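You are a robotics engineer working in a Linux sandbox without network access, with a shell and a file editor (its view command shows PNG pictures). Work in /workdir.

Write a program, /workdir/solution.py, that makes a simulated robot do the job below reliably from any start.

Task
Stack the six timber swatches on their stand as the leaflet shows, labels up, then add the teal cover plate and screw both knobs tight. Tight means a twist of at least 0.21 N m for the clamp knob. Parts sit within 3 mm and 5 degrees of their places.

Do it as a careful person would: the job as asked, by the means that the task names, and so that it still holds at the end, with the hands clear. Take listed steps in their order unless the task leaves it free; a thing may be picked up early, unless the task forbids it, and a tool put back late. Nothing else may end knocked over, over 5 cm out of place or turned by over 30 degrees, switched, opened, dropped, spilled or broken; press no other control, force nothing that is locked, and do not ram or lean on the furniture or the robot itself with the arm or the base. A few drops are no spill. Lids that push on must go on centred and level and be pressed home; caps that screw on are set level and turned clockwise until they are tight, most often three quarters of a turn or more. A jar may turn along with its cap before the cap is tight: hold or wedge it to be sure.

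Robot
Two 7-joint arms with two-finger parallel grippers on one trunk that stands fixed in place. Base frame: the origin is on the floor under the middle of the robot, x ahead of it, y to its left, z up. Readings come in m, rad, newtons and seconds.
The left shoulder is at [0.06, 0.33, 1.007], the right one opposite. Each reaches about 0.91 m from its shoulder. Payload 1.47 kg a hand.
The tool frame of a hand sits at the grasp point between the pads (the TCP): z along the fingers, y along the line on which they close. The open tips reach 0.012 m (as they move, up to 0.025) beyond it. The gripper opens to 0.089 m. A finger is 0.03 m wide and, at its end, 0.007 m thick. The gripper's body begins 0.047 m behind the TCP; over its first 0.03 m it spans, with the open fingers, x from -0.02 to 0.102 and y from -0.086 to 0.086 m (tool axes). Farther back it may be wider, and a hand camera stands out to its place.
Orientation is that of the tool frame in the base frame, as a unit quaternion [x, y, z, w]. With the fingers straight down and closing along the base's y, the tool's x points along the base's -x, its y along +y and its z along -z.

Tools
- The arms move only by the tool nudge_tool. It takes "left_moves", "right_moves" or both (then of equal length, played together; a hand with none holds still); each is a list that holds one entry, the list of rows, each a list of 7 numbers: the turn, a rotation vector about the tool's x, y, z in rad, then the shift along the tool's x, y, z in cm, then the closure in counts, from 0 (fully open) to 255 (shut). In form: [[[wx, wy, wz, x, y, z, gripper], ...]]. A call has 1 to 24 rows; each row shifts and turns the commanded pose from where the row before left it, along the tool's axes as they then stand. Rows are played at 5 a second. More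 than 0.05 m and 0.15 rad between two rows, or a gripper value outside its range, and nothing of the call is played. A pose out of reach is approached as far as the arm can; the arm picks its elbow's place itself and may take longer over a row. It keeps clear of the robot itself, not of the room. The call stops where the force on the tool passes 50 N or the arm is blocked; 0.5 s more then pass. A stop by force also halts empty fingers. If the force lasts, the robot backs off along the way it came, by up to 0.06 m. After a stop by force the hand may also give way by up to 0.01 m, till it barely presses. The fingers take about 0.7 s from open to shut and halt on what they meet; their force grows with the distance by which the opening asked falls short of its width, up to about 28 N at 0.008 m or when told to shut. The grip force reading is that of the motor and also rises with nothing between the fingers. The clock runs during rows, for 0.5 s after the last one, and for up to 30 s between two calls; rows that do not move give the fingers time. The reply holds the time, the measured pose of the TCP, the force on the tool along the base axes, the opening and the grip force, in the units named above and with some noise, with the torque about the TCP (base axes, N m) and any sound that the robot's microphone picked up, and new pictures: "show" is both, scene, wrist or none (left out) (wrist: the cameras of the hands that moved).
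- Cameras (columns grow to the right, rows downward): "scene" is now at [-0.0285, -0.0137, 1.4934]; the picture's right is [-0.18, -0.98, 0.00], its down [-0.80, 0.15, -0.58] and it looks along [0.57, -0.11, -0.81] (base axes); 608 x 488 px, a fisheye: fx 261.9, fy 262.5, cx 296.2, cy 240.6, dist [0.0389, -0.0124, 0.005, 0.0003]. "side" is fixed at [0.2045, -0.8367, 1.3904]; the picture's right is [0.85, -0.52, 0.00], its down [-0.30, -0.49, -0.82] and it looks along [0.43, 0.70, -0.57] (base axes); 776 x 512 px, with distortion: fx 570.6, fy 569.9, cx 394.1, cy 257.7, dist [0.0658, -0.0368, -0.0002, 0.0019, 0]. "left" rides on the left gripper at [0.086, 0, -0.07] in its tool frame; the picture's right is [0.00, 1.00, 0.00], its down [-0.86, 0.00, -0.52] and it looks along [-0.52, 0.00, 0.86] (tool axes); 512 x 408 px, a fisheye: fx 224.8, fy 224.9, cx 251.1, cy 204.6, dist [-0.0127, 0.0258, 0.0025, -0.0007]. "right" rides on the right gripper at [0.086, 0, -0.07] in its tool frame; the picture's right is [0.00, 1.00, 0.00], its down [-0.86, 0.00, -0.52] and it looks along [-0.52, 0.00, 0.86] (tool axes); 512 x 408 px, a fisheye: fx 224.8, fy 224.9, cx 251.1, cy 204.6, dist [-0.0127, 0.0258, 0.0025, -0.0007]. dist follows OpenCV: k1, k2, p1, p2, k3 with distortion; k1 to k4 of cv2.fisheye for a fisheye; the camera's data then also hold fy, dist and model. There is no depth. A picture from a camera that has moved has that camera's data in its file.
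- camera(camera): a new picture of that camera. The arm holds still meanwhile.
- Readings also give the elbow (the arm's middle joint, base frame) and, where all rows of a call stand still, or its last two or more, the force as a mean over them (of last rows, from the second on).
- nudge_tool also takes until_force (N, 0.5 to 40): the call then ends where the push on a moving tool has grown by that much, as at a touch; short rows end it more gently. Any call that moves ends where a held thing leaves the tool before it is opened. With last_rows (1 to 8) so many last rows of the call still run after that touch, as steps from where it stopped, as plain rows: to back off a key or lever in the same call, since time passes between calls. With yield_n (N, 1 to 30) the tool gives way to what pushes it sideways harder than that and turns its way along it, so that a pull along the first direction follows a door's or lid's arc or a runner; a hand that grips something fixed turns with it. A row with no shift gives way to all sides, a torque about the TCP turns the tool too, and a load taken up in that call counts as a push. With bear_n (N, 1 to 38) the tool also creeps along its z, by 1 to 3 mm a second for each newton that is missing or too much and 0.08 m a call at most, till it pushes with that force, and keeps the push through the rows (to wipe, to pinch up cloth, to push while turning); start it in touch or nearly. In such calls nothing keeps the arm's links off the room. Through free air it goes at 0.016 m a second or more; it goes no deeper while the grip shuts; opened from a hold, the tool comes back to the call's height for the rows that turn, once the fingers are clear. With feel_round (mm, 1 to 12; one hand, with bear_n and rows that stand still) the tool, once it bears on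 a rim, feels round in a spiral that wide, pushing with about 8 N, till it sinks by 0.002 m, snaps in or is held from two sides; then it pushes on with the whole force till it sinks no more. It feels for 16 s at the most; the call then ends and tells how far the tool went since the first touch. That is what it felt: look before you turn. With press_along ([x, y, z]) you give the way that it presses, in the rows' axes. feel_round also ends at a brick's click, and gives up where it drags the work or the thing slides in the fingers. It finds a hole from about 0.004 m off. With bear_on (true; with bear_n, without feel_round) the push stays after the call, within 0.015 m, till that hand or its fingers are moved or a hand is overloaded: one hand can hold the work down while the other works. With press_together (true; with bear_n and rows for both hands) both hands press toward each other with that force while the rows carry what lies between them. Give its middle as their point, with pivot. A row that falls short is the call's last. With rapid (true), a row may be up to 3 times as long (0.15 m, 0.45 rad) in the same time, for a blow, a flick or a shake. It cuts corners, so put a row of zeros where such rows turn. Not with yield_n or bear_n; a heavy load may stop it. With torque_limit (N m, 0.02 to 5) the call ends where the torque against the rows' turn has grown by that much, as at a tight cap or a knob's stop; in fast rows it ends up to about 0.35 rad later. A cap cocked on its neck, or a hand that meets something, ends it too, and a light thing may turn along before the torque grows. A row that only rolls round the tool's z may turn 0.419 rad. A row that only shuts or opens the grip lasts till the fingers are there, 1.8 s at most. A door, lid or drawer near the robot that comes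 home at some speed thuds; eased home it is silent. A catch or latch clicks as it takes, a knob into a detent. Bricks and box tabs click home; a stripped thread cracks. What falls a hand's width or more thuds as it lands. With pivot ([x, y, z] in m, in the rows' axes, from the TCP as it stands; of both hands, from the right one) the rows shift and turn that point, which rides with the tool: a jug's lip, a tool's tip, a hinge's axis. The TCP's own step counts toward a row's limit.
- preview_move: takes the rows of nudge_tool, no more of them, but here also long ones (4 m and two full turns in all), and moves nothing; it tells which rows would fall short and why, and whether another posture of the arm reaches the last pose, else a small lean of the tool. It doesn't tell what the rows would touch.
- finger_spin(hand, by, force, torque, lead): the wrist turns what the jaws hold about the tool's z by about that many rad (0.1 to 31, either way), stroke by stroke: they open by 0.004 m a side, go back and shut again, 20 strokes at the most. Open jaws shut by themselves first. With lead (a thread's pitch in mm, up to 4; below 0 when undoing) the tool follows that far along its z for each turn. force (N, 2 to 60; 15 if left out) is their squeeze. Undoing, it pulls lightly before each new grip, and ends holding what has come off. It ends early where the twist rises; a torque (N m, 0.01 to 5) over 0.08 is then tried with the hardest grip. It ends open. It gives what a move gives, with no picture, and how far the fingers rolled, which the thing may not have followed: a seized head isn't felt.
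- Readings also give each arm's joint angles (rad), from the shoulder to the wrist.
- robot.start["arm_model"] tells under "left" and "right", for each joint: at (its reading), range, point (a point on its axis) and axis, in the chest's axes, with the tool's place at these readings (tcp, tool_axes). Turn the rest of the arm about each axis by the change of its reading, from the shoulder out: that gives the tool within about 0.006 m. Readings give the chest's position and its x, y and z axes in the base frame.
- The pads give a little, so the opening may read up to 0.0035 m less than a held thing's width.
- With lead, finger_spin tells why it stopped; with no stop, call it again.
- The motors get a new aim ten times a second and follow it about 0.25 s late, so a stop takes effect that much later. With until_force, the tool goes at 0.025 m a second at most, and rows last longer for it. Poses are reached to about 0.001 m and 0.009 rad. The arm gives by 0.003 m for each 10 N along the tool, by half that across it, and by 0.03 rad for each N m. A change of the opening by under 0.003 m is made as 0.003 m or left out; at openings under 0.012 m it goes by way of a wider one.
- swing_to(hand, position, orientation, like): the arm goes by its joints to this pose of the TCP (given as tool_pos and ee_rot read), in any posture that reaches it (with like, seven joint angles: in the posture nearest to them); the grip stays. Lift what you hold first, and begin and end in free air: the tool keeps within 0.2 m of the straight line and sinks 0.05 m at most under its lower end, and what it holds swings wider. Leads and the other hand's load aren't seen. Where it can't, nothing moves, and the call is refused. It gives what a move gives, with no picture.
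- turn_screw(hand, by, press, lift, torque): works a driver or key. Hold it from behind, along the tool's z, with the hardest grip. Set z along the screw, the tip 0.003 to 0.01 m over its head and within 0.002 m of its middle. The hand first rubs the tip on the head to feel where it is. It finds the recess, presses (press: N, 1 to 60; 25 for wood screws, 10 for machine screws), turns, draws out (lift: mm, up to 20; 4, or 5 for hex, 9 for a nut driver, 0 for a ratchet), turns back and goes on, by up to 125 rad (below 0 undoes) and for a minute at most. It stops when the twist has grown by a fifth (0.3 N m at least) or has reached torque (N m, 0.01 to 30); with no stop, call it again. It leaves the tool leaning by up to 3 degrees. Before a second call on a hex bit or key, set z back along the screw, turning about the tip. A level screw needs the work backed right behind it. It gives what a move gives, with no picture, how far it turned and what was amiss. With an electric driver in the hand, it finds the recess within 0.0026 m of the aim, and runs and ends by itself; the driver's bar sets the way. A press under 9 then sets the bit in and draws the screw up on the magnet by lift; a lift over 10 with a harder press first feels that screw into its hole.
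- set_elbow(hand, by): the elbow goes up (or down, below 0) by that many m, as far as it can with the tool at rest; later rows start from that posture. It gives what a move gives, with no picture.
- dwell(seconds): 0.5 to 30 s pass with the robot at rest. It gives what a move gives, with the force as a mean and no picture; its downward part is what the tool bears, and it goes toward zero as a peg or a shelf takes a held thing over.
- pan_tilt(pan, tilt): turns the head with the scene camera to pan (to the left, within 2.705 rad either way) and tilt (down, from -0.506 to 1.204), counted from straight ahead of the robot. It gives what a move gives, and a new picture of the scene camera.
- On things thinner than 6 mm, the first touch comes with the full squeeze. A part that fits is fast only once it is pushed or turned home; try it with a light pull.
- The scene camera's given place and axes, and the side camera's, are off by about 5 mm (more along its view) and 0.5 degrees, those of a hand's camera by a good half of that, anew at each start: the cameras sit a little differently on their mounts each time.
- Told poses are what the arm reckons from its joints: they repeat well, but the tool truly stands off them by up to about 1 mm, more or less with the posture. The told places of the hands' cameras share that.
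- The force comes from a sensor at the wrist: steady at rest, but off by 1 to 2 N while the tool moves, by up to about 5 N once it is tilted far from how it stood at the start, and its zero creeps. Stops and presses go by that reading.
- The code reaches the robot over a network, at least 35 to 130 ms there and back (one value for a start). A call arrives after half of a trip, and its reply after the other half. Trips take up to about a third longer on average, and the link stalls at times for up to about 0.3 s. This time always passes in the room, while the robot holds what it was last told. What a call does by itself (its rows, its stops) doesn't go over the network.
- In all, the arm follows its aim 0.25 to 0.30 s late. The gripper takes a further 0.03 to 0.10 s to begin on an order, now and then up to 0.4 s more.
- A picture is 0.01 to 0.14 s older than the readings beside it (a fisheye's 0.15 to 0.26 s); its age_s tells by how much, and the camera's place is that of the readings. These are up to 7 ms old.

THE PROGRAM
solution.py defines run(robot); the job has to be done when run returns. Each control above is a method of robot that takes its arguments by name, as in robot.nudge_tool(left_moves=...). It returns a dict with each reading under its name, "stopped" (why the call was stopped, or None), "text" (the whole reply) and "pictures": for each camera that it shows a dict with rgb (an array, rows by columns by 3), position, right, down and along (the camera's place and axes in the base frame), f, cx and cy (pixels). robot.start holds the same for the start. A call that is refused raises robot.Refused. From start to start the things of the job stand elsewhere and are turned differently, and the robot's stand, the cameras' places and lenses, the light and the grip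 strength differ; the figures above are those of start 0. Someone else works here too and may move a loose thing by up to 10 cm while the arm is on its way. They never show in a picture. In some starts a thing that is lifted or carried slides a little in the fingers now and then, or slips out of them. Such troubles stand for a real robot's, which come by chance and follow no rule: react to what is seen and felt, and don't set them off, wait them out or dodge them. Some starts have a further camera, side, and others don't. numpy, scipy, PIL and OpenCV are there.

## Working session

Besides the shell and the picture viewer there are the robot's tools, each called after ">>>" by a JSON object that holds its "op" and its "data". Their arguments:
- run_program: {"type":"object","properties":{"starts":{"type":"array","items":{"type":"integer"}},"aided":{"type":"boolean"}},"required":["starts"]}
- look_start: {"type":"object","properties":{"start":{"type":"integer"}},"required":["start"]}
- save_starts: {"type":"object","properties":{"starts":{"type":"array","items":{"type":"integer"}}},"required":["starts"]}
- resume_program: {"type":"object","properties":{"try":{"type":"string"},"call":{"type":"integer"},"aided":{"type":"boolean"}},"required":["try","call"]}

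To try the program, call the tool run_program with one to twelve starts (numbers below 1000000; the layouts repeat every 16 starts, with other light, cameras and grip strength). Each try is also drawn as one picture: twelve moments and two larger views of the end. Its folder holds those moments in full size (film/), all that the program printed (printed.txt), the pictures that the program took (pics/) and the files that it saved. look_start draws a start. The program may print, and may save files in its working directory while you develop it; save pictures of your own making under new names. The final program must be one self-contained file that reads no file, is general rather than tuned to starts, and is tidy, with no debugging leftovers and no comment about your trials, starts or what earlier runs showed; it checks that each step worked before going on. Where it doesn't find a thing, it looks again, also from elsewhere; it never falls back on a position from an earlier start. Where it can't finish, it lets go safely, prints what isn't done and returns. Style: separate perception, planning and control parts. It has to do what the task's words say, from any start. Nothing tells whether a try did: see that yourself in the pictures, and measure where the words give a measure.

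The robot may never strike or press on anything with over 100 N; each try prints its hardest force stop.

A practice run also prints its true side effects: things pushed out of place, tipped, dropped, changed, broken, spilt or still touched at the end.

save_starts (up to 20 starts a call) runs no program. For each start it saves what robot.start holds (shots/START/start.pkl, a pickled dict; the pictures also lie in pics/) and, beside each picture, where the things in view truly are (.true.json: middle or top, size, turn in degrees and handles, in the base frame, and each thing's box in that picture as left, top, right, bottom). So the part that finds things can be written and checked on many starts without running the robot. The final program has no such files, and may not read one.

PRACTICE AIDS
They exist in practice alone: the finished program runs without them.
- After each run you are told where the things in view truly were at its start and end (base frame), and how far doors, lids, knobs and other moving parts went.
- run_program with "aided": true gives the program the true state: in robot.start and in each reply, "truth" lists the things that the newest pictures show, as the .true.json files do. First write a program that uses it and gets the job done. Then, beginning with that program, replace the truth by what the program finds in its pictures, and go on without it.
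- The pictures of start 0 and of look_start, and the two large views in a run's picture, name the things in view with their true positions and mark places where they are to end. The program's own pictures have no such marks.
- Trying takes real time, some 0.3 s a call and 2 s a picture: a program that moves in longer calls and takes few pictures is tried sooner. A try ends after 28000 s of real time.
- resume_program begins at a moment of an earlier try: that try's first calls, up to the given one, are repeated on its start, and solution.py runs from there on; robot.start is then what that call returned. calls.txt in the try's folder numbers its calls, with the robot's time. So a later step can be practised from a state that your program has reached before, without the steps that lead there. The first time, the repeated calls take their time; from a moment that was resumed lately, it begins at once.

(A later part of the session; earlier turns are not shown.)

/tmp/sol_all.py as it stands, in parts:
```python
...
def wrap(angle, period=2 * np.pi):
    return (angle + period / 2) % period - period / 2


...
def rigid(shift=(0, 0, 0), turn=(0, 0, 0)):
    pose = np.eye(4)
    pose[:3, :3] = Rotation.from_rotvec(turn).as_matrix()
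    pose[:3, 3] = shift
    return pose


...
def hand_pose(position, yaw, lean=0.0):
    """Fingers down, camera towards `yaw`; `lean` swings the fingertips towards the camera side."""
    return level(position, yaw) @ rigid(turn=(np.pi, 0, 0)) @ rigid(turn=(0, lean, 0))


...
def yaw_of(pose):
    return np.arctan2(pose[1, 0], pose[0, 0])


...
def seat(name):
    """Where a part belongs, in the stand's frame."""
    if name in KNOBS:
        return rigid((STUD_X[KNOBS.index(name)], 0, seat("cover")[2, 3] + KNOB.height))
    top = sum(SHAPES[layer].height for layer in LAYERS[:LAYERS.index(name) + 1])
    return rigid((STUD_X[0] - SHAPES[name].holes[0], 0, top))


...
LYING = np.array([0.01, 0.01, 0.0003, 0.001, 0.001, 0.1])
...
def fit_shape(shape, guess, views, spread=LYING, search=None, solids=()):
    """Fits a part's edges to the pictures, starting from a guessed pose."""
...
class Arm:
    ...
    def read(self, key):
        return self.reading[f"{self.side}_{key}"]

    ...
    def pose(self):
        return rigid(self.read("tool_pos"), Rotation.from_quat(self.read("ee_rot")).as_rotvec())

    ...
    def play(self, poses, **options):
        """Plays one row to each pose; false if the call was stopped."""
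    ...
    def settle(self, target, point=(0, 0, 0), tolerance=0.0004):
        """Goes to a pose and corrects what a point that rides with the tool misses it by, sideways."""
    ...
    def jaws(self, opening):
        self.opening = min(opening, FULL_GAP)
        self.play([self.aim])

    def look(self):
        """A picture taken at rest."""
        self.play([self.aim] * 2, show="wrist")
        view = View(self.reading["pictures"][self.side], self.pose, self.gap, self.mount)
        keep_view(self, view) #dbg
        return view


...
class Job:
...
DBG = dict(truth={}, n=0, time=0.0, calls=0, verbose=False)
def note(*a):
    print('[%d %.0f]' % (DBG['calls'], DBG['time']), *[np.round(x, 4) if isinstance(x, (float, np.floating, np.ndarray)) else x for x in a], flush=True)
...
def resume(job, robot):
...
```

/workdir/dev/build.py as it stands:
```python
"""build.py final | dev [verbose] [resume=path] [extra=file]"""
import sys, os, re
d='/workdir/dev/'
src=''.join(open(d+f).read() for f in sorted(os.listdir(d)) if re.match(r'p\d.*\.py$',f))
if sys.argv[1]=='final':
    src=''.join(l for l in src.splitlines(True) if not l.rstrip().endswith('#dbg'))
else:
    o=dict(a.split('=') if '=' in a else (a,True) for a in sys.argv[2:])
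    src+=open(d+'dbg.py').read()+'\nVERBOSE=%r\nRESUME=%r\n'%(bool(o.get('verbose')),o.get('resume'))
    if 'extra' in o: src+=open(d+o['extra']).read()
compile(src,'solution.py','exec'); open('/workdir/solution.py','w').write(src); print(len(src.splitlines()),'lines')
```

```bash
cd /workdir; cat runs/009_start6/printed.txt | cut -c1-600 | head -60
```

```text
[320 678]     r [ 0.6728 -0.0151  0.8609] d(0.2 0.2 -0.1|2 -1 -1) F [0.0, -0.1, -0.5] [0.05, 0.02, 0.0] g 0.0436  
{'stopped': 'the twist at the wrist rose to the torque asked for', 'time': 714.4, 'right_tool_pos': [0.672, -0.0154, 0.8595], 'right_ee_rot': [0.992, -0.128, 0.0, 0.002], 'right_ft_force': [0.1, 0.0, -0.3], 'right_mean force': [0.18, -0.02, -0.43], 'right_ft_torque': [0.04, 0.04, 0.01], 'right_finger_gap': 0.0428, 'right_finger_force': 0.1, 'fingers rolled': 5.899, 'strokes': 4}
0.04, 0.01]
right_finger_gap: 0.0428
right_finger_force: 0.1
right_joint angles: [0.48, 0.911, -0.009, 0.993, 0.003, 1.239, 0.731]
right_elbow: [0.2939, -0.209, 1.1449]
chest position: [-0.0003, -0.0001, 1.007]
chest axes: [[1.0, 0.0, 0.0], [0.0, 1.0, 0.0], [0.0, 0.0, 1.0]]
head pan, tilt: [-0.187, 0.984]
fingers rolled: 5.899
strokes: 4
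stopped: the twist at the wrist rose to the torque asked for
[([0.712, -0.096, 0.793], -64.0), ([0.672, -0.015, 0.841], -146.0), ([0.651, -0.228, 0.748], -97.0)]
{'stopped': 'the twist at the wrist rose to the torque asked for', 'time': 729.5, 'right_tool_pos': [0.672, -0.0153, 0.8592], 'right_ee_rot': [0.941, -0.34, -0.001, 0.001], 'right_ft_force': [-0.2, -0.2, -0.1], 'right_mean force': [-0.08, -0.01, -0.06], 'right_ft_torque': [0.08, 0.0, 0.01], 'right_finger_gap': 0.0448, 'right_finger_force': 0.1, 'fingers rolled': 0.384, 'strokes': 2}
[([0.712, -0.096, 0.793], -64.0), ([0.672, -0.015, 0.841], -148.0), ([0.651, -0.228, 0.748], -97.0)]
[325 732] knob d(0.3 -1.1 0.8|-0 -0 458) hole:16/1.00 side:33/0.89
[326 734]     r [ 0.6728 -0.0151  0.8591] d(-0.0 -0.0 0.2|0 -6 -3) F [0.1, -0.6, -0.3] [0.13, 0.04, 0.01] g 0.0444  
{'stopped': None, 'time': 734.0, 'right_tool_pos': [0.6728, -0.0151, 0.8589], 'right_ee_rot': [0.748, -0.663, -0.002, -0.002], 'right_ft_force': [0.1, -0.6, -0.3], 'right_mean force': [0.0, -0.57, -0.3], 'right_ft_torque': [0.13, 0.04, 0.01], 'right_finger_gap': 0.0444, 'right_finger_force': 0.1}
{'stopped': None, 'time': 736.3, 'right_tool_pos': [0.6725, -0.0151, 0.8589], 'right_ee_rot': [0.749, -0.663, -0.002, -0.002], 'right_ft_force': [0.4, -0.4, -0.4], 'right_mean force': [-0.41, -0.7, 0.02], 'right_ft_torque': [0.15, -0.06, 0.07], 'right_finger_gap': 0.0292, 'right_finger_force': 22.2}
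[329 737] 0 -83.3527 [0.07, 0.04, 0.15] 0.0292 [-1.5, -0.9, 0.6]
[330 738] 1 -84.0851 [0.22, -0.1, 0.16] 0.0292 [0.1, -0.6, -0.2]
[331 739] 2 -84.3237 [0.19, -0.08, 0.23] 0.0292 [-0.5, -0.8, -0.1]
[332 740] 3 -85.056 [0.14, -0.06, 0.18] 0.0292 [-1.4, -1.0, 0.4]
[333 741] 4 -85.7876 [0.19, -0.06, 0.19] 0.0292 [0.4, -0.3, -0.4]
[334 742] 5 -86.1114 [0.12, 0.03, 0.21] 0.0292 [1.0, -0.1, -0.5]
[335 743] 6 -86.7591 [0.14, -0.08, 0.19] 0.0292 [-0.7, -0.6, 0.0]
[336 744] 7 -87.5687 [0.13, -0.08, 0.19] 0.0292 [-0.6, -0.5, -0.3]
[337 745] 8 -87.731 [0.18, -0.1, 0.17] 0.0292 [0.4, -0.4, -0.3]
[338 746] 9 -88.3791 [0.13, -0.1, 0.19] 0.0292 [-0.7, -0.6, -0.1]
[339 747] 10 -89.109 [0.15, -0.03, 0.2] 0.0292 [-0.1, -0.8, -0.3]
[340 748] 11 -89.8377 [0.16, 0.01, 0.23] 0.0292 [1.1, -0.3, -0.3]
[341 750] 12 -90.0808 [0.02, 0.07, 0.2] 0.0292 [-0.7, -0.5, 0.5]
[342 751] 13 -90.8102 [0.09, -0.02, 0.21] 0.0292 [0.2, -0.5, -0.3]
[([0.712, -0.096, 0.793], -64.0), ([0.672, -0.015, 0.841], -156.0), ([0.651, -0.228, 0.748], -97.0)]
```

```bash
cd /workdir/dev; cat > x4.py <<'E'

def run(robot):
    job = resume(Job(robot), robot); arm = job.right; sc = job.scene; DBG['verbose'] = False
    def tr():
        arm.look(); print([(t['centre'], t['yaw']) for t in arm.reading['truth'] if 'knob' in t['name'] or 'stand' in t['name'] or 'cover' in t['name']])
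    arm.opening = .043
    t = hand_pose(arm.pose[:3, 3], yaw_of(arm.pose)); t[:2, 3] = (sc.poses['stand'] @ seat('first knob'))[:2, 3]
    arm.settle(t)
    r = arm.reading = arm.robot.finger_spin(hand='right', by=5.0, force=30, torque=0.2, lead=1.25); arm.aim = arm.pose; arm.opening = arm.gap
    print(r['stopped'], r['fingers rolled']); tr()
    v = arm.look()
    f = fit_shape(KNOB, sc.poses['stand'] @ seat('first knob'), [v], LYING * (1,1,5,1,1,3), {0: .002, 1: .002, 5: .4})
    y = 0.6 + wrap(yaw_of(f.pose) - 0.6, np.pi / 4)
    arm.settle(hand_pose((*f.pose[:2, 3], arm.pose[2, 3]), y))
    note('zero', arm.read('ft_torque'))
    arm.jaws(0); arm.play([arm.aim] * 3)
    for i in range(48):
        a = arm.aim @ rigid(turn=(0, 0, .05))
        arm.play([a] * 3); note(i, np.degrees(yaw_of(arm.pose)), arm.read('ft_torque'), arm.gap, arm.read('ft_force'), arm.reading['stopped'])
        if i % 8 == 7: tr()
    arm.jaws(.043); tr()
E
python build.py dev verbose resume=/workdir/runs/008_start6/cp_on_stud.pkl extra=x4.py
```

```text
1313 lines
```

>>> {"op": "resume_program", "data": {"try": "008_start6", "call": 329, "aided": true}}

```text
start 6: the program ran to its end; ended at 787 s after 68 calls; force stops 0; side effects: none; picture: runs/010_start6/film.png
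truly, at the start (base frame, m): swatch stand middle [0.765, -0.106, 0.793], turned -81.0 degrees; ipe swatch middle [0.712, -0.395, 0.746], turned 5.0 degrees; teak swatch middle [0.652, 0.094, 0.746], turned 2.0 degrees; cedar swatch middle [0.747, -0.519, 0.746], turned 12.0 degrees; oak swatch middle [0.728, 0.28, 0.746], turned 12.0 degrees; larch swatch middle [0.654, 0.183, 0.746], turned -3.0 degrees; pine swatch middle [0.661, -0.302, 0.746], turned 9.0 degrees; cover plate middle [0.62, -0.013, 0.744], turned -82.0 degrees; clamp knob middle [0.604, -0.161, 0.748], turned -102.0 degrees; clamp knob middle [0.651, -0.228, 0.748], turned -97.0 degrees
truly, at the end (base frame, m): swatch stand middle [0.712, -0.096, 0.793], turned -64.0 degrees; ipe swatch middle [0.711, -0.094, 0.759], turned -64.0 degrees; teak swatch middle [0.708, -0.086, 0.771], turned -64.0 degrees; cedar swatch middle [0.702, -0.076, 0.783], turned -64.0 degrees; oak swatch middle [0.698, -0.068, 0.795], turned -64.0 degrees; larch swatch middle [0.693, -0.058, 0.807], turned -64.0 degrees; pine swatch middle [0.689, -0.05, 0.819], turned -64.0 degrees; cover plate middle [0.685, -0.041, 0.829], turned 116.0 degrees; clamp knob middle [0.672, -0.015, 0.841], turned -176.0 degrees; clamp knob middle [0.651, -0.228, 0.748], turned -97.0 degrees; swatch stack leaflet middle [0.964, -0.041, 0.873], turned -92.0 degrees
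-0.2] None
[356 751] 22 -14.7047 [-0.02, -0.03, 0.16] 0.0284 [0.3, 0.4, -0.3] None
[357 752] 23 -17.379 [-0.06, 0.02, 0.22] 0.0284 [0.3, 0.5, -0.1] None
[([0.712, -0.096, 0.793], -64.0), ([0.685, -0.041, 0.829], 116.0), ([0.672, -0.015, 0.841], -127.0), ([0.651, -0.228, 0.748], -97.0)]
[359 754] 24 -20.1488 [0.16, -0.07, 0.18] 0.0284 [0.7, 0.0, -0.1] None
[360 756] 25 -23.3169 [0.26, -0.1, 0.17] 0.0284 [0.6, -0.2, -0.1] None
[361 757] 26 -26.2383 [-0.08, 0.06, 0.18] 0.0284 [1.3, 0.4, -0.3] None
[362 758] 27 -28.9621 [0.08, -0.05, 0.22] 0.0284 [1.3, 0.2, -0.3] None
[363 759] 28 -31.7964 [0.25, -0.15, 0.19] 0.0284 [-0.2, -0.3, -0.2] None
[364 760] 29 -34.5508 [0.23, 0.07, 0.18] 0.0284 [1.2, 1.6, 0.2] None
[365 762] 30 -37.4497 [0.26, -0.19, 0.2] 0.0284 [0.4, 2.3, -0.2] None
[366 763] 31 -39.9858 [0.27, -0.18, 0.22] 0.0284 [1.5, 3.0, -0.3] None
[([0.712, -0.096, 0.793], -64.0), ([0.685, -0.041, 0.829], 116.0), ([0.672, -0.015, 0.841], -147.0), ([0.651, -0.228, 0.748], -97.0)]
[368 765] 32 -42.8155 [0.21, 0.01, 0.23] 0.0284 [0.9, 2.3, -0.2] None
[369 766] 33 -45.9008 [0.22, -0.04, 0.23] 0.0284 [1.0, 2.3, -0.3] None
[370 768] 34 -48.6697 [0.0, 0.01, 0.25] 0.0288 [1.1, 3.2, -0.2] None
[371 769] 35 -51.5923 [0.11, 0.07, 0.27] 0.0288 [1.6, 3.2, -0.1] None
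[372 770] 36 -54.4123 [0.18, -0.06, 0.26] 0.0288 [0.0, 2.3, -0.3] None
[373 771] 37 -57.23 [0.22, -0.02, 0.26] 0.0288 [0.3, 2.1, 0.5] None
[374 772] 38 -60.0014 [0.18, 0.16, 0.3] 0.0288 [2.7, 3.7, -0.2] None
[375 774] 39 -62.7722 [0.19, 0.09, 0.3] 0.0288 [1.4, 3.6, -0.3] None
[([0.712, -0.096, 0.793], -64.0), ([0.685, -0.041, 0.829], 116.0), ([0.672, -0.015, 0.841], -168.0), ([0.651, -0.228, 0.748], -97.0)]
[377 776] 40 -65.6631 [0.09, 0.02, 0.3] 0.0288 [-0.2, 2.9, 0.4] None
[378 777] 41 -68.6514 [0.08, 0.09, 0.28] 0.0288 [1.4, 3.3, -0.2] None
[379 778] 42 -71.6082 [0.18, -0.08, 0.22] 0.0292 [1.7, 2.7, 0.0] None
[380 779] 43 -74.6339 [0.1, -0.1, 0.19] 0.0292 [2.8, 2.5, -0.3] None
[381 781] 44 -77.4988 [0.18, -0.03, 0.15] 0.0296 [1.4, 1.2, 0.1] None
[382 782] 45 -80.3448 [0.13, 0.1, 0.19] 0.0296 [4.3, 2.1, -0.2] None
[383 783] 46 -83.3527 [0.09, 0.03, 0.11] 0.03 [4.2, 1.4, -0.3] None
[384 784] 47 -86.2736 [0.07, 0.09, 0.16] 0.03 [4.0, 0.5, -0.1] None
[([0.712, -0.096, 0.793], -64.0), ([0.685, -0.041, 0.829], 116.0), ([0.672, -0.015, 0.841], -176.0), ([0.651, -0.228, 0.748], -97.0)]
[([0.712, -0.096, 0.793], -64.0), ([0.685, -0.041, 0.829], 116.0), ([0.672, -0.015, 0.841], -176.0), ([0.651, -0.228, 0.748], -97.0)]
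```

```bash
cd /workdir; cat runs/010_start6/printed.txt | cut -c1-200 | head -40
```

```text
None 4.992
[([0.712, -0.096, 0.793], -64.0), ([0.685, -0.041, 0.829], 116.0), ([0.672, -0.015, 0.841], -62.0), ([0.651, -0.228, 0.748], -97.0)]
[329 718] zero [0.04, 0.05, 0.01]
[332 722] 0 48.157 [0.06, 0.09, 0.01] 0.0288 [0.0, -2.1, -0.4] None
[333 724] 1 45.3888 [0.08, 0.02, 0.01] 0.0288 [0.1, -0.6, -0.3] None
[334 725] 2 42.305 [0.13, -0.02, 0.05] 0.0288 [-0.1, -0.7, -0.3] None
[335 726] 3 39.6233 [0.13, 0.02, 0.03] 0.0288 [0.2, -0.2, -0.3] None
[336 727] 4 36.8333 [0.11, -0.02, 0.03] 0.0288 [-0.2, -0.2, -0.1] None
[337 728] 5 33.6067 [0.0, -0.02, 0.04] 0.0288 [-0.6, -0.1, -0.1] None
[338 730] 6 31.1031 [0.08, -0.04, 0.04] 0.0288 [-0.7, -0.8, -0.1] None
[339 731] 7 28.0165 [0.13, 0.07, 0.07] 0.0288 [0.3, -0.5, 0.1] None
[([0.712, -0.096, 0.793], -64.0), ([0.685, -0.041, 0.829], 116.0), ([0.672, -0.015, 0.841], -83.0), ([0.651, -0.228, 0.748], -97.0)]
[341 733] 8 25.2933 [0.14, 0.04, 0.05] 0.0288 [0.0, -0.2, -0.3] None
[342 734] 9 22.1473 [0.12, 0.04, 0.07] 0.0288 [0.2, -0.4, -0.3] None
[343 735] 10 19.6968 [0.08, 0.1, 0.05] 0.0288 [-0.1, -0.7, 0.3] None
[344 736] 11 16.5513 [0.11, 0.05, 0.08] 0.0288 [-0.1, -0.2, -0.1] None
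[345 738] 12 13.6669 [0.05, 0.08, 0.08] 0.0288 [-0.1, -0.2, 0.0] None
[346 739] 13 10.9074 [0.21, 0.02, 0.08] 0.0288 [0.1, -0.5, -0.2] None
[347 740] 14 8.0237 [0.17, 0.02, 0.07] 0.0288 [1.0, -0.1, -0.1] None
[348 741] 15 5.1583 [0.09, 0.06, 0.07] 0.0288 [1.2, 0.0, -0.1] None
[([0.712, -0.096, 0.793], -64.0), ([0.685, -0.041, 0.829], 116.0), ([0.672, -0.015, 0.841], -105.0), ([0.651, -0.228, 0.748], -97.0)]
[350 744] 16 2.4061 [0.07, 0.07, 0.08] 0.0288 [0.4, 0.2, -0.2] None
[351 745] 17 -0.3438 [0.15, 0.12, 0.06] 0.0288 [-0.1, -0.3, 0.0] None
[352 746] 18 -3.2077 [0.02, -0.11, 0.12] 0.0288 [0.2, 0.0, -0.1] None
[353 747] 19 -6.0737 [0.05, 0.01, 0.16] 0.0288 [-0.1, -0.3, 0.1] None
[354 748] 20 -8.9468 [0.08, 0.03, 0.14] 0.0288 [0.1, -0.1, -0.1] None
[355 750] 21 -11.9341 [0.02, -0.01, 0.18] 0.0288 [0.5, 0.3, -0.2] None
[356 751] 22 -14.7047 [-0.02, -0.03, 0.16] 0.0284 [0.3, 0.4, -0.3] None
[357 752] 23 -17.379 [-0.06, 0.02, 0.22] 0.0284 [0.3, 0.5, -0.1] None
[([0.712, -0.096, 0.793], -64.0), ([0.685, -0.041, 0.829], 116.0), ([0.672, -0.015, 0.841], -127.0), ([0.651, -0.228, 0.748], -97.0)]
[359 754] 24 -20.1488 [0.16, -0.07, 0.18] 0.0284 [0.7, 0.0, -0.1] None
[360 756] 25 -23.3169 [0.26, -0.1, 0.17] 0.0284 [0.6, -0.2, -0.1] None
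[361 757] 26 -26.2383 [-0.08, 0.06, 0.18] 0.0284 [1.3, 0.4, -0.3] None
[362 758] 27 -28.9621 [0.08, -0.05, 0.22] 0.0284 [1.3, 0.2, -0.3] None
[363 759] 28 -31.7964 [0.25, -0.15, 0.19] 0.0284 [-0.2, -0.3, -0.2] None
[364 760] 29 -34.5508 [0.23, 0.07, 0.18] 0.0284 [1.2, 1.6, 0.2] None
[365 762] 30 -37.4497 [0.26, -0.19, 0.2] 0.0284 [0.4, 2.3, -0.2] None
[366 763] 31 -39.9858 [0.27, -0.18, 0.22] 0.0284 [1.5, 3.0, -0.3] None
[([0.712, -0.096, 0.793], -64.0), ([0.685, -0.041, 0.829], 116.0), ([0.672, -0.015, 0.841], -147.0), ([0.651, -0.228, 0.748], -97.0)]
[368 765] 32 -42.8155 [0.21, 0.01, 0.23] 0.0284 [0.9, 2.3, -0.2] None
```

```bash
cd /workdir/dev; ls -la; wc -l p*.py dbg.py dv.py build.py; cat build.py
```

```text
total 184
drwxr-xr-x 2 agent agent  4096 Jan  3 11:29 .
drwxr-xr-x 7 agent agent  4096 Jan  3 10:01 ..
-rw-r--r-- 1 agent agent   650 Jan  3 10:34 build.py
-rw-r--r-- 1 agent agent   898 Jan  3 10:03 cam0.py
-rw-r--r-- 1 agent agent  3346 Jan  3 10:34 dbg.py
-rw-r--r-- 1 agent agent  2364 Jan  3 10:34 dv.py
-rw-r--r-- 1 agent agent  1554 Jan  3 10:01 e1.py
-rw-r--r-- 1 agent agent  1318 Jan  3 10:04 e2.py
-rw-r--r-- 1 agent agent   728 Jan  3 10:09 e3.py
-rw-r--r-- 1 agent agent   391 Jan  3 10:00 kin.py
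-rw-r--r-- 1 agent agent  4967 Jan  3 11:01 p0_model.py
-rw-r--r-- 1 agent agent 12754 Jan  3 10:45 p1_perception.py
-rw-r--r-- 1 agent agent  2247 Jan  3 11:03 p2_calib.py
-rw-r--r-- 1 agent agent  9093 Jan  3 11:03 p3_find.py
-rw-r--r-- 1 agent agent 12300 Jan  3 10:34 p4_plan.py
-rw-r--r-- 1 agent agent  3098 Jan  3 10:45 p5_control.py
-rw-r--r-- 1 agent agent 13602 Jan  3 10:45 p6_job.py
-rw-r--r-- 1 agent agent   640 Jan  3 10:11 t1.py
-rw-r--r-- 1 agent agent  2375 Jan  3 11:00 t10.py
-rw-r--r-- 1 agent agent   672 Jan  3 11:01 t11.py
-rw-r--r-- 1 agent agent   507 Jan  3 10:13 t2.py
-rw-r--r-- 1 agent agent  2044 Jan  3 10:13 t3.py
-rw-r--r-- 1 agent agent  2165 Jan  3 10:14 t3g.py
-rw-r--r-- 1 agent agent   626 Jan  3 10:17 t4.py
-rw-r--r-- 1 agent agent  1263 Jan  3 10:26 t5.py
-rw-r--r-- 1 agent agent   293 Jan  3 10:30 t6.py
-rw-r--r-- 1 agent agent  1813 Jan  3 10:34 t7.py
-rw-r--r-- 1 agent agent   276 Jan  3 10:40 t8.py
-rw-r--r-- 1 agent agent   927 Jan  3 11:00 t9.py
-rw-r--r-- 1 agent agent  1692 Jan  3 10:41 x1.py
-rw-r--r-- 1 agent agent  1339 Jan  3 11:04 x2.py
-rw-r--r-- 1 agent agent  1631 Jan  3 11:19 x3.py
-rw-r--r-- 1 agent agent  1225 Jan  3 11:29 x4.py
-rw-r--r-- 1 agent agent  3082 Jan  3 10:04 xlib.py
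  148 p0_model.py
  252 p1_perception.py
   43 p2_calib.py
  168 p3_find.py
  245 p4_plan.py
   75 p5_control.py
  307 p6_job.py
   51 dbg.py
   43 dv.py
   11 build.py
 1343 total
"""build.py final | dev [verbose] [resume=path] [extra=file]"""
import sys, os, re
d='/workdir/dev/'
src=''.join(open(d+f).read() for f in sorted(os.listdir(d)) if re.match(r'p\d.*\.py$',f))
if sys.argv[1]=='final':
    src=''.join(l for l in src.splitlines(True) if not l.rstrip().endswith('#dbg'))
else:
    o=dict(a.split('=') if '=' in a else (a,True) for a in sys.argv[2:])
    src+=open(d+'dbg.py').read()+'\nVERBOSE=%r\nRESUME=%r\n'%(bool(o.get('verbose')),o.get('resume'))
    if 'extra' in o: src+=open(d+o['extra']).read()
compile(src,'solution.py','exec'); open('/workdir/solution.py','w').write(src); print(len(src.splitlines()),'lines')
```

```bash
cd /workdir/dev; cat p0_model.py p1_perception.py
```

```text
"""Stacks six timber swatches and a cover plate on their stand and screws both knobs tight.

The leaflet's order is longest swatch first, with the labelled ends stepping back like a stair.
The studs lie beyond the reach of an upright hand, so the stand is drawn closer, the stack is
built by the right hand (the left one passes parts over), and the stand is slid back again.

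Sections: geometry, perception, planning, control, the job.
"""
from dataclasses import dataclass

import cv2
import numpy as np
from scipy.spatial.transform import Rotation

# ======================================================================================
# Geometry. Metres and radians; poses are 4x4 matrices in the base frame. A part's frame
# sits in the middle of its top face, z up, x towards its label end.
# ======================================================================================

UP = np.array([0.0, 0.0, 1.0])
BENCH_HEIGHT = 0.74            # usual bench height; the seed for the measured one
HOLE_INSET, HOLE_PITCH, HOLE_RADIUS = 0.022, 0.056, 0.0047
STUD_X = (-0.090, -0.034)      # along the stand
STUD_RADIUS, STUD_HEIGHT = 0.0039, 0.093
FULL_GAP = 0.0888


def wrap(angle, period=2 * np.pi):
    return (angle + period / 2) % period - period / 2


def unit(v):
    return v / (np.linalg.norm(v, axis=-1, keepdims=True) + 1e-12)


def rigid(shift=(0, 0, 0), turn=(0, 0, 0)):
    pose = np.eye(4)
    pose[:3, :3] = Rotation.from_rotvec(turn).as_matrix()
    pose[:3, 3] = shift
    return pose


def level(position, yaw):
    return rigid(position, (0, 0, yaw))


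def hand_pose(position, yaw, lean=0.0):
    """Fingers down, camera towards `yaw`; `lean` swings the fingertips towards the camera side."""
    return level(position, yaw) @ rigid(turn=(np.pi, 0, 0)) @ rigid(turn=(0, lean, 0))


def shifted(pose, offset):
    return rigid(offset) @ pose


def apply(pose, points):
    return np.asarray(points) @ pose[:3, :3].T + pose[:3, 3]


def inverse(pose):
    return np.linalg.inv(pose)


def yaw_of(pose):
    return np.arctan2(pose[1, 0], pose[0, 0])


def tilt_of(pose):
    return np.arccos(np.clip(abs(pose[2, 2]), 0, 1))


def turn_between(a, b):
    return Rotation.from_matrix(a[:3, :3].T @ b[:3, :3]).as_rotvec()


def distance(a, b):
    """Distance between two poses over the bench."""
    return np.linalg.norm(a[:2, 3] - b[:2, 3])


def rectangle(x0, x1, y0, y1):
    return np.array([[x0, y0], [x1, y0], [x1, y1], [x0, y1]])


def polygon(radius, corners, phase=0.0):
    angles = phase + 2 * np.pi * np.arange(corners) / corners
    return radius * np.stack([np.cos(angles), np.sin(angles)], 1)


def depth_inside(outline, points):
    """How far points lie inside a convex, anticlockwise outline."""
    inward = unit(np.roll(outline, -1, 0) - outline)[:, ::-1] * (-1, 1)
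    return (points[..., :2] @ inward.T - (outline * inward).sum(1)).min(-1)


def tip_reach(gap):
    """How far the fingertips stand out beyond the TCP; they swing on links as the jaws move."""
    return np.sqrt(0.055 ** 2 - ((gap - 0.018) / 2) ** 2) - 0.0297


@dataclass(eq=False)
class Shape:
    """An upright prism with holes, a printed mark and studs on its top face."""
    kind: str
    length: float
    width: float
    height: float
    symmetry: float                # smallest turn that maps it onto itself
    outline: np.ndarray
    holes: tuple = ()
    hole_radius: float = HOLE_RADIUS
    mark: np.ndarray = None
    studs: tuple = ()
    undercut: float = 0.0          # the flanks end this far above the foot


def board(kind, length, height, symmetry, mark=None):
    first = HOLE_INSET - length / 2
    return Shape(kind, length, 0.05, height, symmetry, rectangle(-length / 2, length / 2, -0.025, 0.025),
                 holes=(first, first + HOLE_PITCH), mark=mark)


def swatch(length):
    return board("swatch", length, 0.012, 2 * np.pi, rectangle(length / 2 - 0.016, length / 2 - 0.003, -0.019, 0.019))


KNOB = Shape("knob", 0.0285, 0.0285, 0.016, np.pi / 4, polygon(0.0153, 8, np.pi / 8),
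             holes=(0.0,), hole_radius=0.0043, undercut=0.0037)
SHAPES = {
    "stand": Shape("stand", 0.25, 0.10, 0.013, 2 * np.pi, rectangle(-0.125, 0.125, -0.05, 0.05),
                   mark=rectangle(-0.0555, 0.0555, -0.046, -0.0294), studs=STUD_X, undercut=0.003),
    "ipe": swatch(0.22), "teak": swatch(0.20), "cedar": swatch(0.18),
    "oak": swatch(0.16), "larch": swatch(0.14), "pine": swatch(0.12),
    "cover": board("cover", 0.10, 0.008, np.pi),
    "first knob": KNOB, "second knob": KNOB,
}
LAYERS = ("ipe", "teak", "cedar", "oak", "larch", "pine", "cover")
KNOBS = ("first knob", "second knob")


def seat(name):
    """Where a part belongs, in the stand's frame."""
    if name in KNOBS:
        return rigid((STUD_X[KNOBS.index(name)], 0, seat("cover")[2, 3] + KNOB.height))
    top = sum(SHAPES[layer].height for layer in LAYERS[:LAYERS.index(name) + 1])
    return rigid((STUD_X[0] - SHAPES[name].holes[0], 0, top))


# ======================================================================================
# Perception
# ======================================================================================

GAMMA = 2.2


def ramp(x, zero, one):
    return np.clip((x - zero) / (one - zero), 0, 1)


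def sample(image, pixels, method=cv2.INTER_LINEAR):
    """Values of an image at pixel positions of shape (rows, columns, 2)."""
    return cv2.remap(image, np.ascontiguousarray(pixels, np.float32), None, method, borderMode=cv2.BORDER_REPLICATE)


def solid(shape, pose):
    """A part as a box that can hide things: pose, lower corner, upper corner."""
    half = np.array([shape.length / 2, shape.width / 2, 0.0]) + 0.002
    return pose, -half - shape.height * UP, half


class View:
    """One picture of a hand camera. `mount` is the hand's shared correction of the camera's told place."""

    def __init__(self, picture, tool, gap, mount):
        self.rgb = picture["rgb"].astype(np.float32)
        self.light = (self.rgb / 255) ** GAMMA     # the lens blurs light, so edges are located in linear light
        self.focal = np.array([picture["f"], picture["fy"]])
        self.centre = np.array([picture["cx"], picture["cy"]])
        self.dist = np.asarray(picture["dist"])
        self.told = np.eye(4)
        self.told[:3] = np.column_stack([picture[k] for k in ("right", "down", "along", "position")])
        self.tool, self.gap, self.mount = tool, gap, mount
        smooth = cv2.GaussianBlur(self.rgb, (0, 0), 0.9)
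        scale = 8 * (smooth.mean(2, keepdims=True) + 30)
        dx, dy = cv2.Sobel(smooth, -1, 1, 0) / scale, cv2.Sobel(smooth, -1, 0, 1) / scale
        self.tensor = np.stack([(dx * dx).mean(2), (dx * dy).mean(2), (dy * dy).mean(2)], -1)

    @property
    def camera(self):
        return self.told @ rigid(self.mount[:3], self.mount[3:])

    def project(self, points, camera=None):
        camera = self.camera if camera is None else camera
        local = (points - camera[:3, 3]) @ camera[:3, :3]
        radial = np.linalg.norm(local[..., :2], axis=-1) + 1e-12
        angle = np.arctan2(radial, local[..., 2])
        bent = angle * np.polyval([*self.dist[::-1], 1.0], angle ** 2)
        return self.centre + self.focal * local[..., :2] * (bent / radial)[..., None]

    def hand_solids(self):
        half, tip = self.gap / 2, tip_reach(self.gap)
        solids = [(self.tool, np.array([-0.03, -0.06, -0.07]), np.array([0.031, 0.06, -0.047]))]
        for pose in (self.tool, self.tool @ rigid(turn=(0, 0, np.pi))):
            solids.append((pose, np.array([-0.018, half - 0.002, tip - 0.06]), np.array([0.018, half + 0.014, tip + 0.002])))
            solids.append((pose, np.array([-0.02, min(half, 0.02) - 0.004, -0.07]), np.array([0.02, half + 0.035, tip - 0.038])))
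        return solids

    def sees(self, points, solids=()):
        """Which points lie in the picture, hidden neither by the hand nor by the given boxes."""
        pixels = self.project(points)
        size = np.array(self.rgb.shape[1::-1])
        seen = np.all((pixels > 5) & (pixels < size - 6), axis=-1)
        seen &= np.linalg.norm((pixels - self.centre) / self.focal, axis=-1) < 1.08
        for pose, low, high in [*self.hand_solids(), *solids]:
            back = inverse(pose)
            eye = apply(back, self.camera[:3, 3])
            ray = apply(back, points) - eye + 1e-12
            a, b = (low - eye) / ray, (high - eye) / ray
            enter, leave = np.minimum(a, b).max(-1), np.maximum(a, b).min(-1)
            seen &= ~((enter < leave) & (enter < 1) & (leave > 0))
        return seen

    def contrast(self, pixels, normals):
        """Relative change of colour per pixel across the given directions."""
        t = sample(self.tensor, pixels)
        nx, ny = normals[..., 0], normals[..., 1]
        return np.sqrt(np.maximum(t[..., 0] * nx * nx + 2 * t[..., 1] * nx * ny + t[..., 2] * ny * ny, 0))

    def edge_offsets(self, pixels, normals, span):
        """Sub-pixel offset along each normal to the edge within `span` pixels, and that edge's contrast."""
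        steps = np.arange(-span - 3, span + 3.01, 0.5)
        line = pixels[:, None] + steps[None, :, None] * normals[:, None]
        along = normals[:, None, ::-1] * (1, -1)
        profile = sum(sample(self.light, line + k * along, cv2.INTER_CUBIC) for k in (-1, 0, 1)) / 3
        taps = np.arange(-5, 6) * 0.5
        kernel = taps * np.exp(-0.5 * (taps / 0.7) ** 2)
        slope = cv2.filter2D(profile, -1, kernel[None] / (kernel @ taps))[:, 5:-5]
        strength = np.sqrt((slope ** 2).mean(2))
        before, here, after = strength[:, :-2], strength[:, 1:-1], strength[:, 2:]
        offsets = steps[6:-6]
        peaks = np.where((here >= before) & (here > after), here * np.exp(-0.5 * (offsets / span) ** 2), 0)
        best = (np.arange(len(pixels)), peaks.argmax(1))
        fine = 0.25 * (after[best] - before[best]) / np.maximum(2 * here[best] - before[best] - after[best], 1e-9)
        mean = np.maximum(profile.mean((1, 2)), 1e-4)
        contrast = (peaks[best] > 0) * here[best] / (GAMMA * mean * (1 + 30 / (255 * mean ** (1 / GAMMA))))
        return offsets[best[1]] + np.clip(fine, -0.25, 0.25), contrast


# ---- Edge models and their fit to pictures ----

@dataclass
class Edges:
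    """Points on those edges of a part that one view shows, in the part's frame."""
    view: View
    points: np.ndarray
    normals: np.ndarray            # in the picture
    feature: np.ndarray
    found: np.ndarray = None       # pixels where the picture has the edge
    weight: np.ndarray = None

    def pixels(self, pose, camera=None):
        return self.view.project(apply(pose, self.points), camera)

    def measure(self, pose, span):
        pixels = self.pixels(pose)
        offsets, contrast = self.view.edge_offsets(pixels, self.normals, span)
        self.found = pixels + offsets[:, None] * self.normals
        self.weight = ramp(contrast, 0.012, 0.06)

    def misses(self, pose, camera=None):
        return ((self.pixels(pose, camera) - self.found) * self.normals).sum(1)


def trace(outline, spacing):
    """Points along a closed outline, clear of its corners, with their tangents and side numbers."""
    points, tangents, sides = [], [], []
    for side, (a, b) in enumerate(zip(outline, np.roll(outline, -1, 0))):
        count = max(1, int(np.linalg.norm(b - a) / spacing))
        for share in (np.arange(count) + 1) / (count + 1):
            points.append([*(a + share * (b - a)), 0.0])
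            tangents.append([*unit(b - a), 0.0])
            sides.append(side)
    return np.array(points), np.array(tangents), np.array(sides)


def visible_edges(shape, pose, view, solids=()):
    eye = apply(inverse(pose), view.camera[:3, 3])

    def normals_at(points, tangents):
        step = view.project(apply(pose, points + 1e-4 * tangents)) - view.project(apply(pose, points))
        return unit(step[:, ::-1] * (1, -1))

    top, tangents, sides = trace(shape.outline, 0.003 if shape.kind == "knob" else 0.005)
    foot = top - (shape.height - shape.undercut) * UP
    names = np.array(["side", "label end", "side", "hole end"])[sides] if len(shape.outline) == 4 else np.full(len(top), "side")
    facing = ((eye - top) * np.cross(tangents, UP)).sum(1) > 0

    def pixels_from_top(points):
        apart = view.project(apply(pose, points)) - view.project(apply(pose, top))
        return np.abs((apart * normals_at(top, tangents)).sum(1))

    # Two edges that lie close in the picture blur into each other, so neither is used.
    flank = pixels_from_top(foot)
    use_top, use_foot = ~facing | (flank > 3.5) | (flank < 0.6), facing & (flank > 3.5)
    if shape.kind == "swatch":
        use_top &= (names != "label end") | (pixels_from_top(top - (shape.length / 2 - shape.mark[1, 0], 0, 0)) > 4.5)
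    groups = [(top[use_top], tangents[use_top], names[use_top]), (foot[use_foot], tangents[use_foot], names[use_foot])]
    for x in shape.holes:
        rim = polygon(1.0, 16)
        points = np.column_stack([shape.hole_radius * rim + (x, 0), np.zeros(16)])
        groups.append((points, np.column_stack([-rim[:, 1], rim[:, 0], np.zeros(16)]), np.full(16, "hole")))
    if shape.mark is not None:
        points, tangents, _ = trace(shape.mark, 0.005)
        inner = (np.abs(points[:, 0]) < shape.length / 2 - 0.005) & (np.abs(points[:, 1]) < shape.width / 2 - 0.005)
        groups.append((points[inner], tangents[inner], np.full(inner.sum(), "mark")))
    for x in shape.studs:
        axis = np.array([[x, 0, z] for z in np.arange(0.01, STUD_HEIGHT - 0.004, 0.006)])
        if np.linalg.norm(eye[:2] - axis[0, :2]) > 0.04:
            across = STUD_RADIUS * unit(np.cross(eye - axis[0], UP))
            groups += [(axis + sign * across, np.tile(UP, (len(axis), 1)), np.full(len(axis), "stud")) for sign in (1, -1)]
    points, tangents, names = (np.concatenate(column) for column in zip(*groups))
    seen = view.sees(apply(pose, points), solids)
    return Edges(view, points[seen], normals_at(points, tangents)[seen], names[seen])


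def robust_step(residuals, count, weights, spread, offset):
    """One Gauss-Newton step on edge misses in pixels, with a Gaussian prior of the given spread."""
    base = residuals(np.zeros(count))
    jacobian = np.stack([(residuals(1e-5 * axis) - base) / 1e-5 for axis in np.eye(count)], 1)
    step = np.zeros(count)
    for softness in (6.0, 2.0, 0.8, 0.4, 0.4):
        w = weights / (1 + ((base + jacobian @ step) / softness) ** 2) / 0.5 ** 2
        system = jacobian.T @ (jacobian * w[:, None]) + np.diag(spread ** -2.0)
        step = -np.linalg.solve(system, jacobian.T @ (w * base) + offset / spread ** 2)
    return step


@dataclass
class Fit:
    pose: np.ndarray
    shown: dict                    # per feature: how many of its points the views show
    matched: dict                  # and how many of these lie on an edge in the picture

    def support(self, *features):
        features = features or self.shown
        return sum(self.matched.get(f, 0) for f in features) / max(sum(self.shown.get(f, 0) for f in features), 1)

    def count(self, *features):
        return sum(self.shown.get(f, 0) for f in features or self.shown)


# How far a part may be from its guess: shift along and turn about its own x, y, z.
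LYING = np.array([0.01, 0.01, 0.0003, 0.001, 0.001, 0.1])
FALLEN = np.array([0.01, 0.01, 0.01, 0.1, 0.1, 0.1])
HELD = np.array([0.01, 0.001, 0.003, 0.004, 0.05, 0.01])


def search_pose(edge_sets, pose, ranges):
    """The pose on a grid about the guess whose edges meet most contrast. `ranges`: axis -> half width."""
    axes = list(ranges)
    rates = [[(e.pixels(pose @ rigid(*np.split(1e-4 * np.eye(6)[axis], 2))) - e.pixels(pose)) / 1e-4 for axis in axes]
             for e in edge_sets]
    ticks = []
    for i, axis in enumerate(axes):
        speed = max(np.percentile(np.linalg.norm(rate[i], axis=1), 80) for rate in rates)
        ticks.append(np.linspace(-1, 1, 2 * int(np.clip(ranges[axis] * speed / 1.3, 1, 12)) + 1) * ranges[axis])
    grid = np.stack(np.meshgrid(*ticks), -1).reshape(-1, len(axes))
    score = 0
    for edges, rate in zip(edge_sets, rates):
        pixels = edges.pixels(pose) + np.tensordot(grid, np.array(rate), 1)
        score = score + np.tanh(edges.view.contrast(pixels, edges.normals) / 0.08).sum(1)
    step = np.zeros(6)
    step[axes] = grid[score.argmax()]
    return pose @ rigid(step[:3], step[3:])


def fit_shape(shape, guess, views, spread=LYING, search=None, solids=()):
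    """Fits a part's edges to the pictures, starting from a guessed pose."""
    def edges_at(pose):
        return [e for e in (visible_edges(shape, pose, view, solids) for view in views) if len(e.points) >= 6]

    pose, edge_sets = guess, edges_at(guess)
    if search and edge_sets:
        pose = search_pose(edge_sets, pose, search)
    for span in (2.5, 2.0, 1.5):
        edge_sets = edges_at(pose)
        if not edge_sets:
            return Fit(guess, {}, {})
        for edges in edge_sets:
            edges.measure(pose, span)
        offset = np.concatenate([(inverse(guess) @ pose)[:3, 3], turn_between(guess, pose)])
        step = robust_step(lambda d: np.concatenate([e.misses(pose @ rigid(d[:3], d[3:])) for e in edge_sets]),
                           6, np.concatenate([e.weight for e in edge_sets]), spread, offset)
        pose = pose @ rigid(step[:3], step[3:])
    features = np.concatenate([e.feature for e in edge_sets])
    matched = np.concatenate([(np.abs(e.misses(pose)) < 0.9) * np.minimum(2 * e.weight, 1) for e in edge_sets])
    return Fit(pose, {f: (features == f).sum() for f in set(features)},
               {f: matched[features == f].sum() for f in set(features)})
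```

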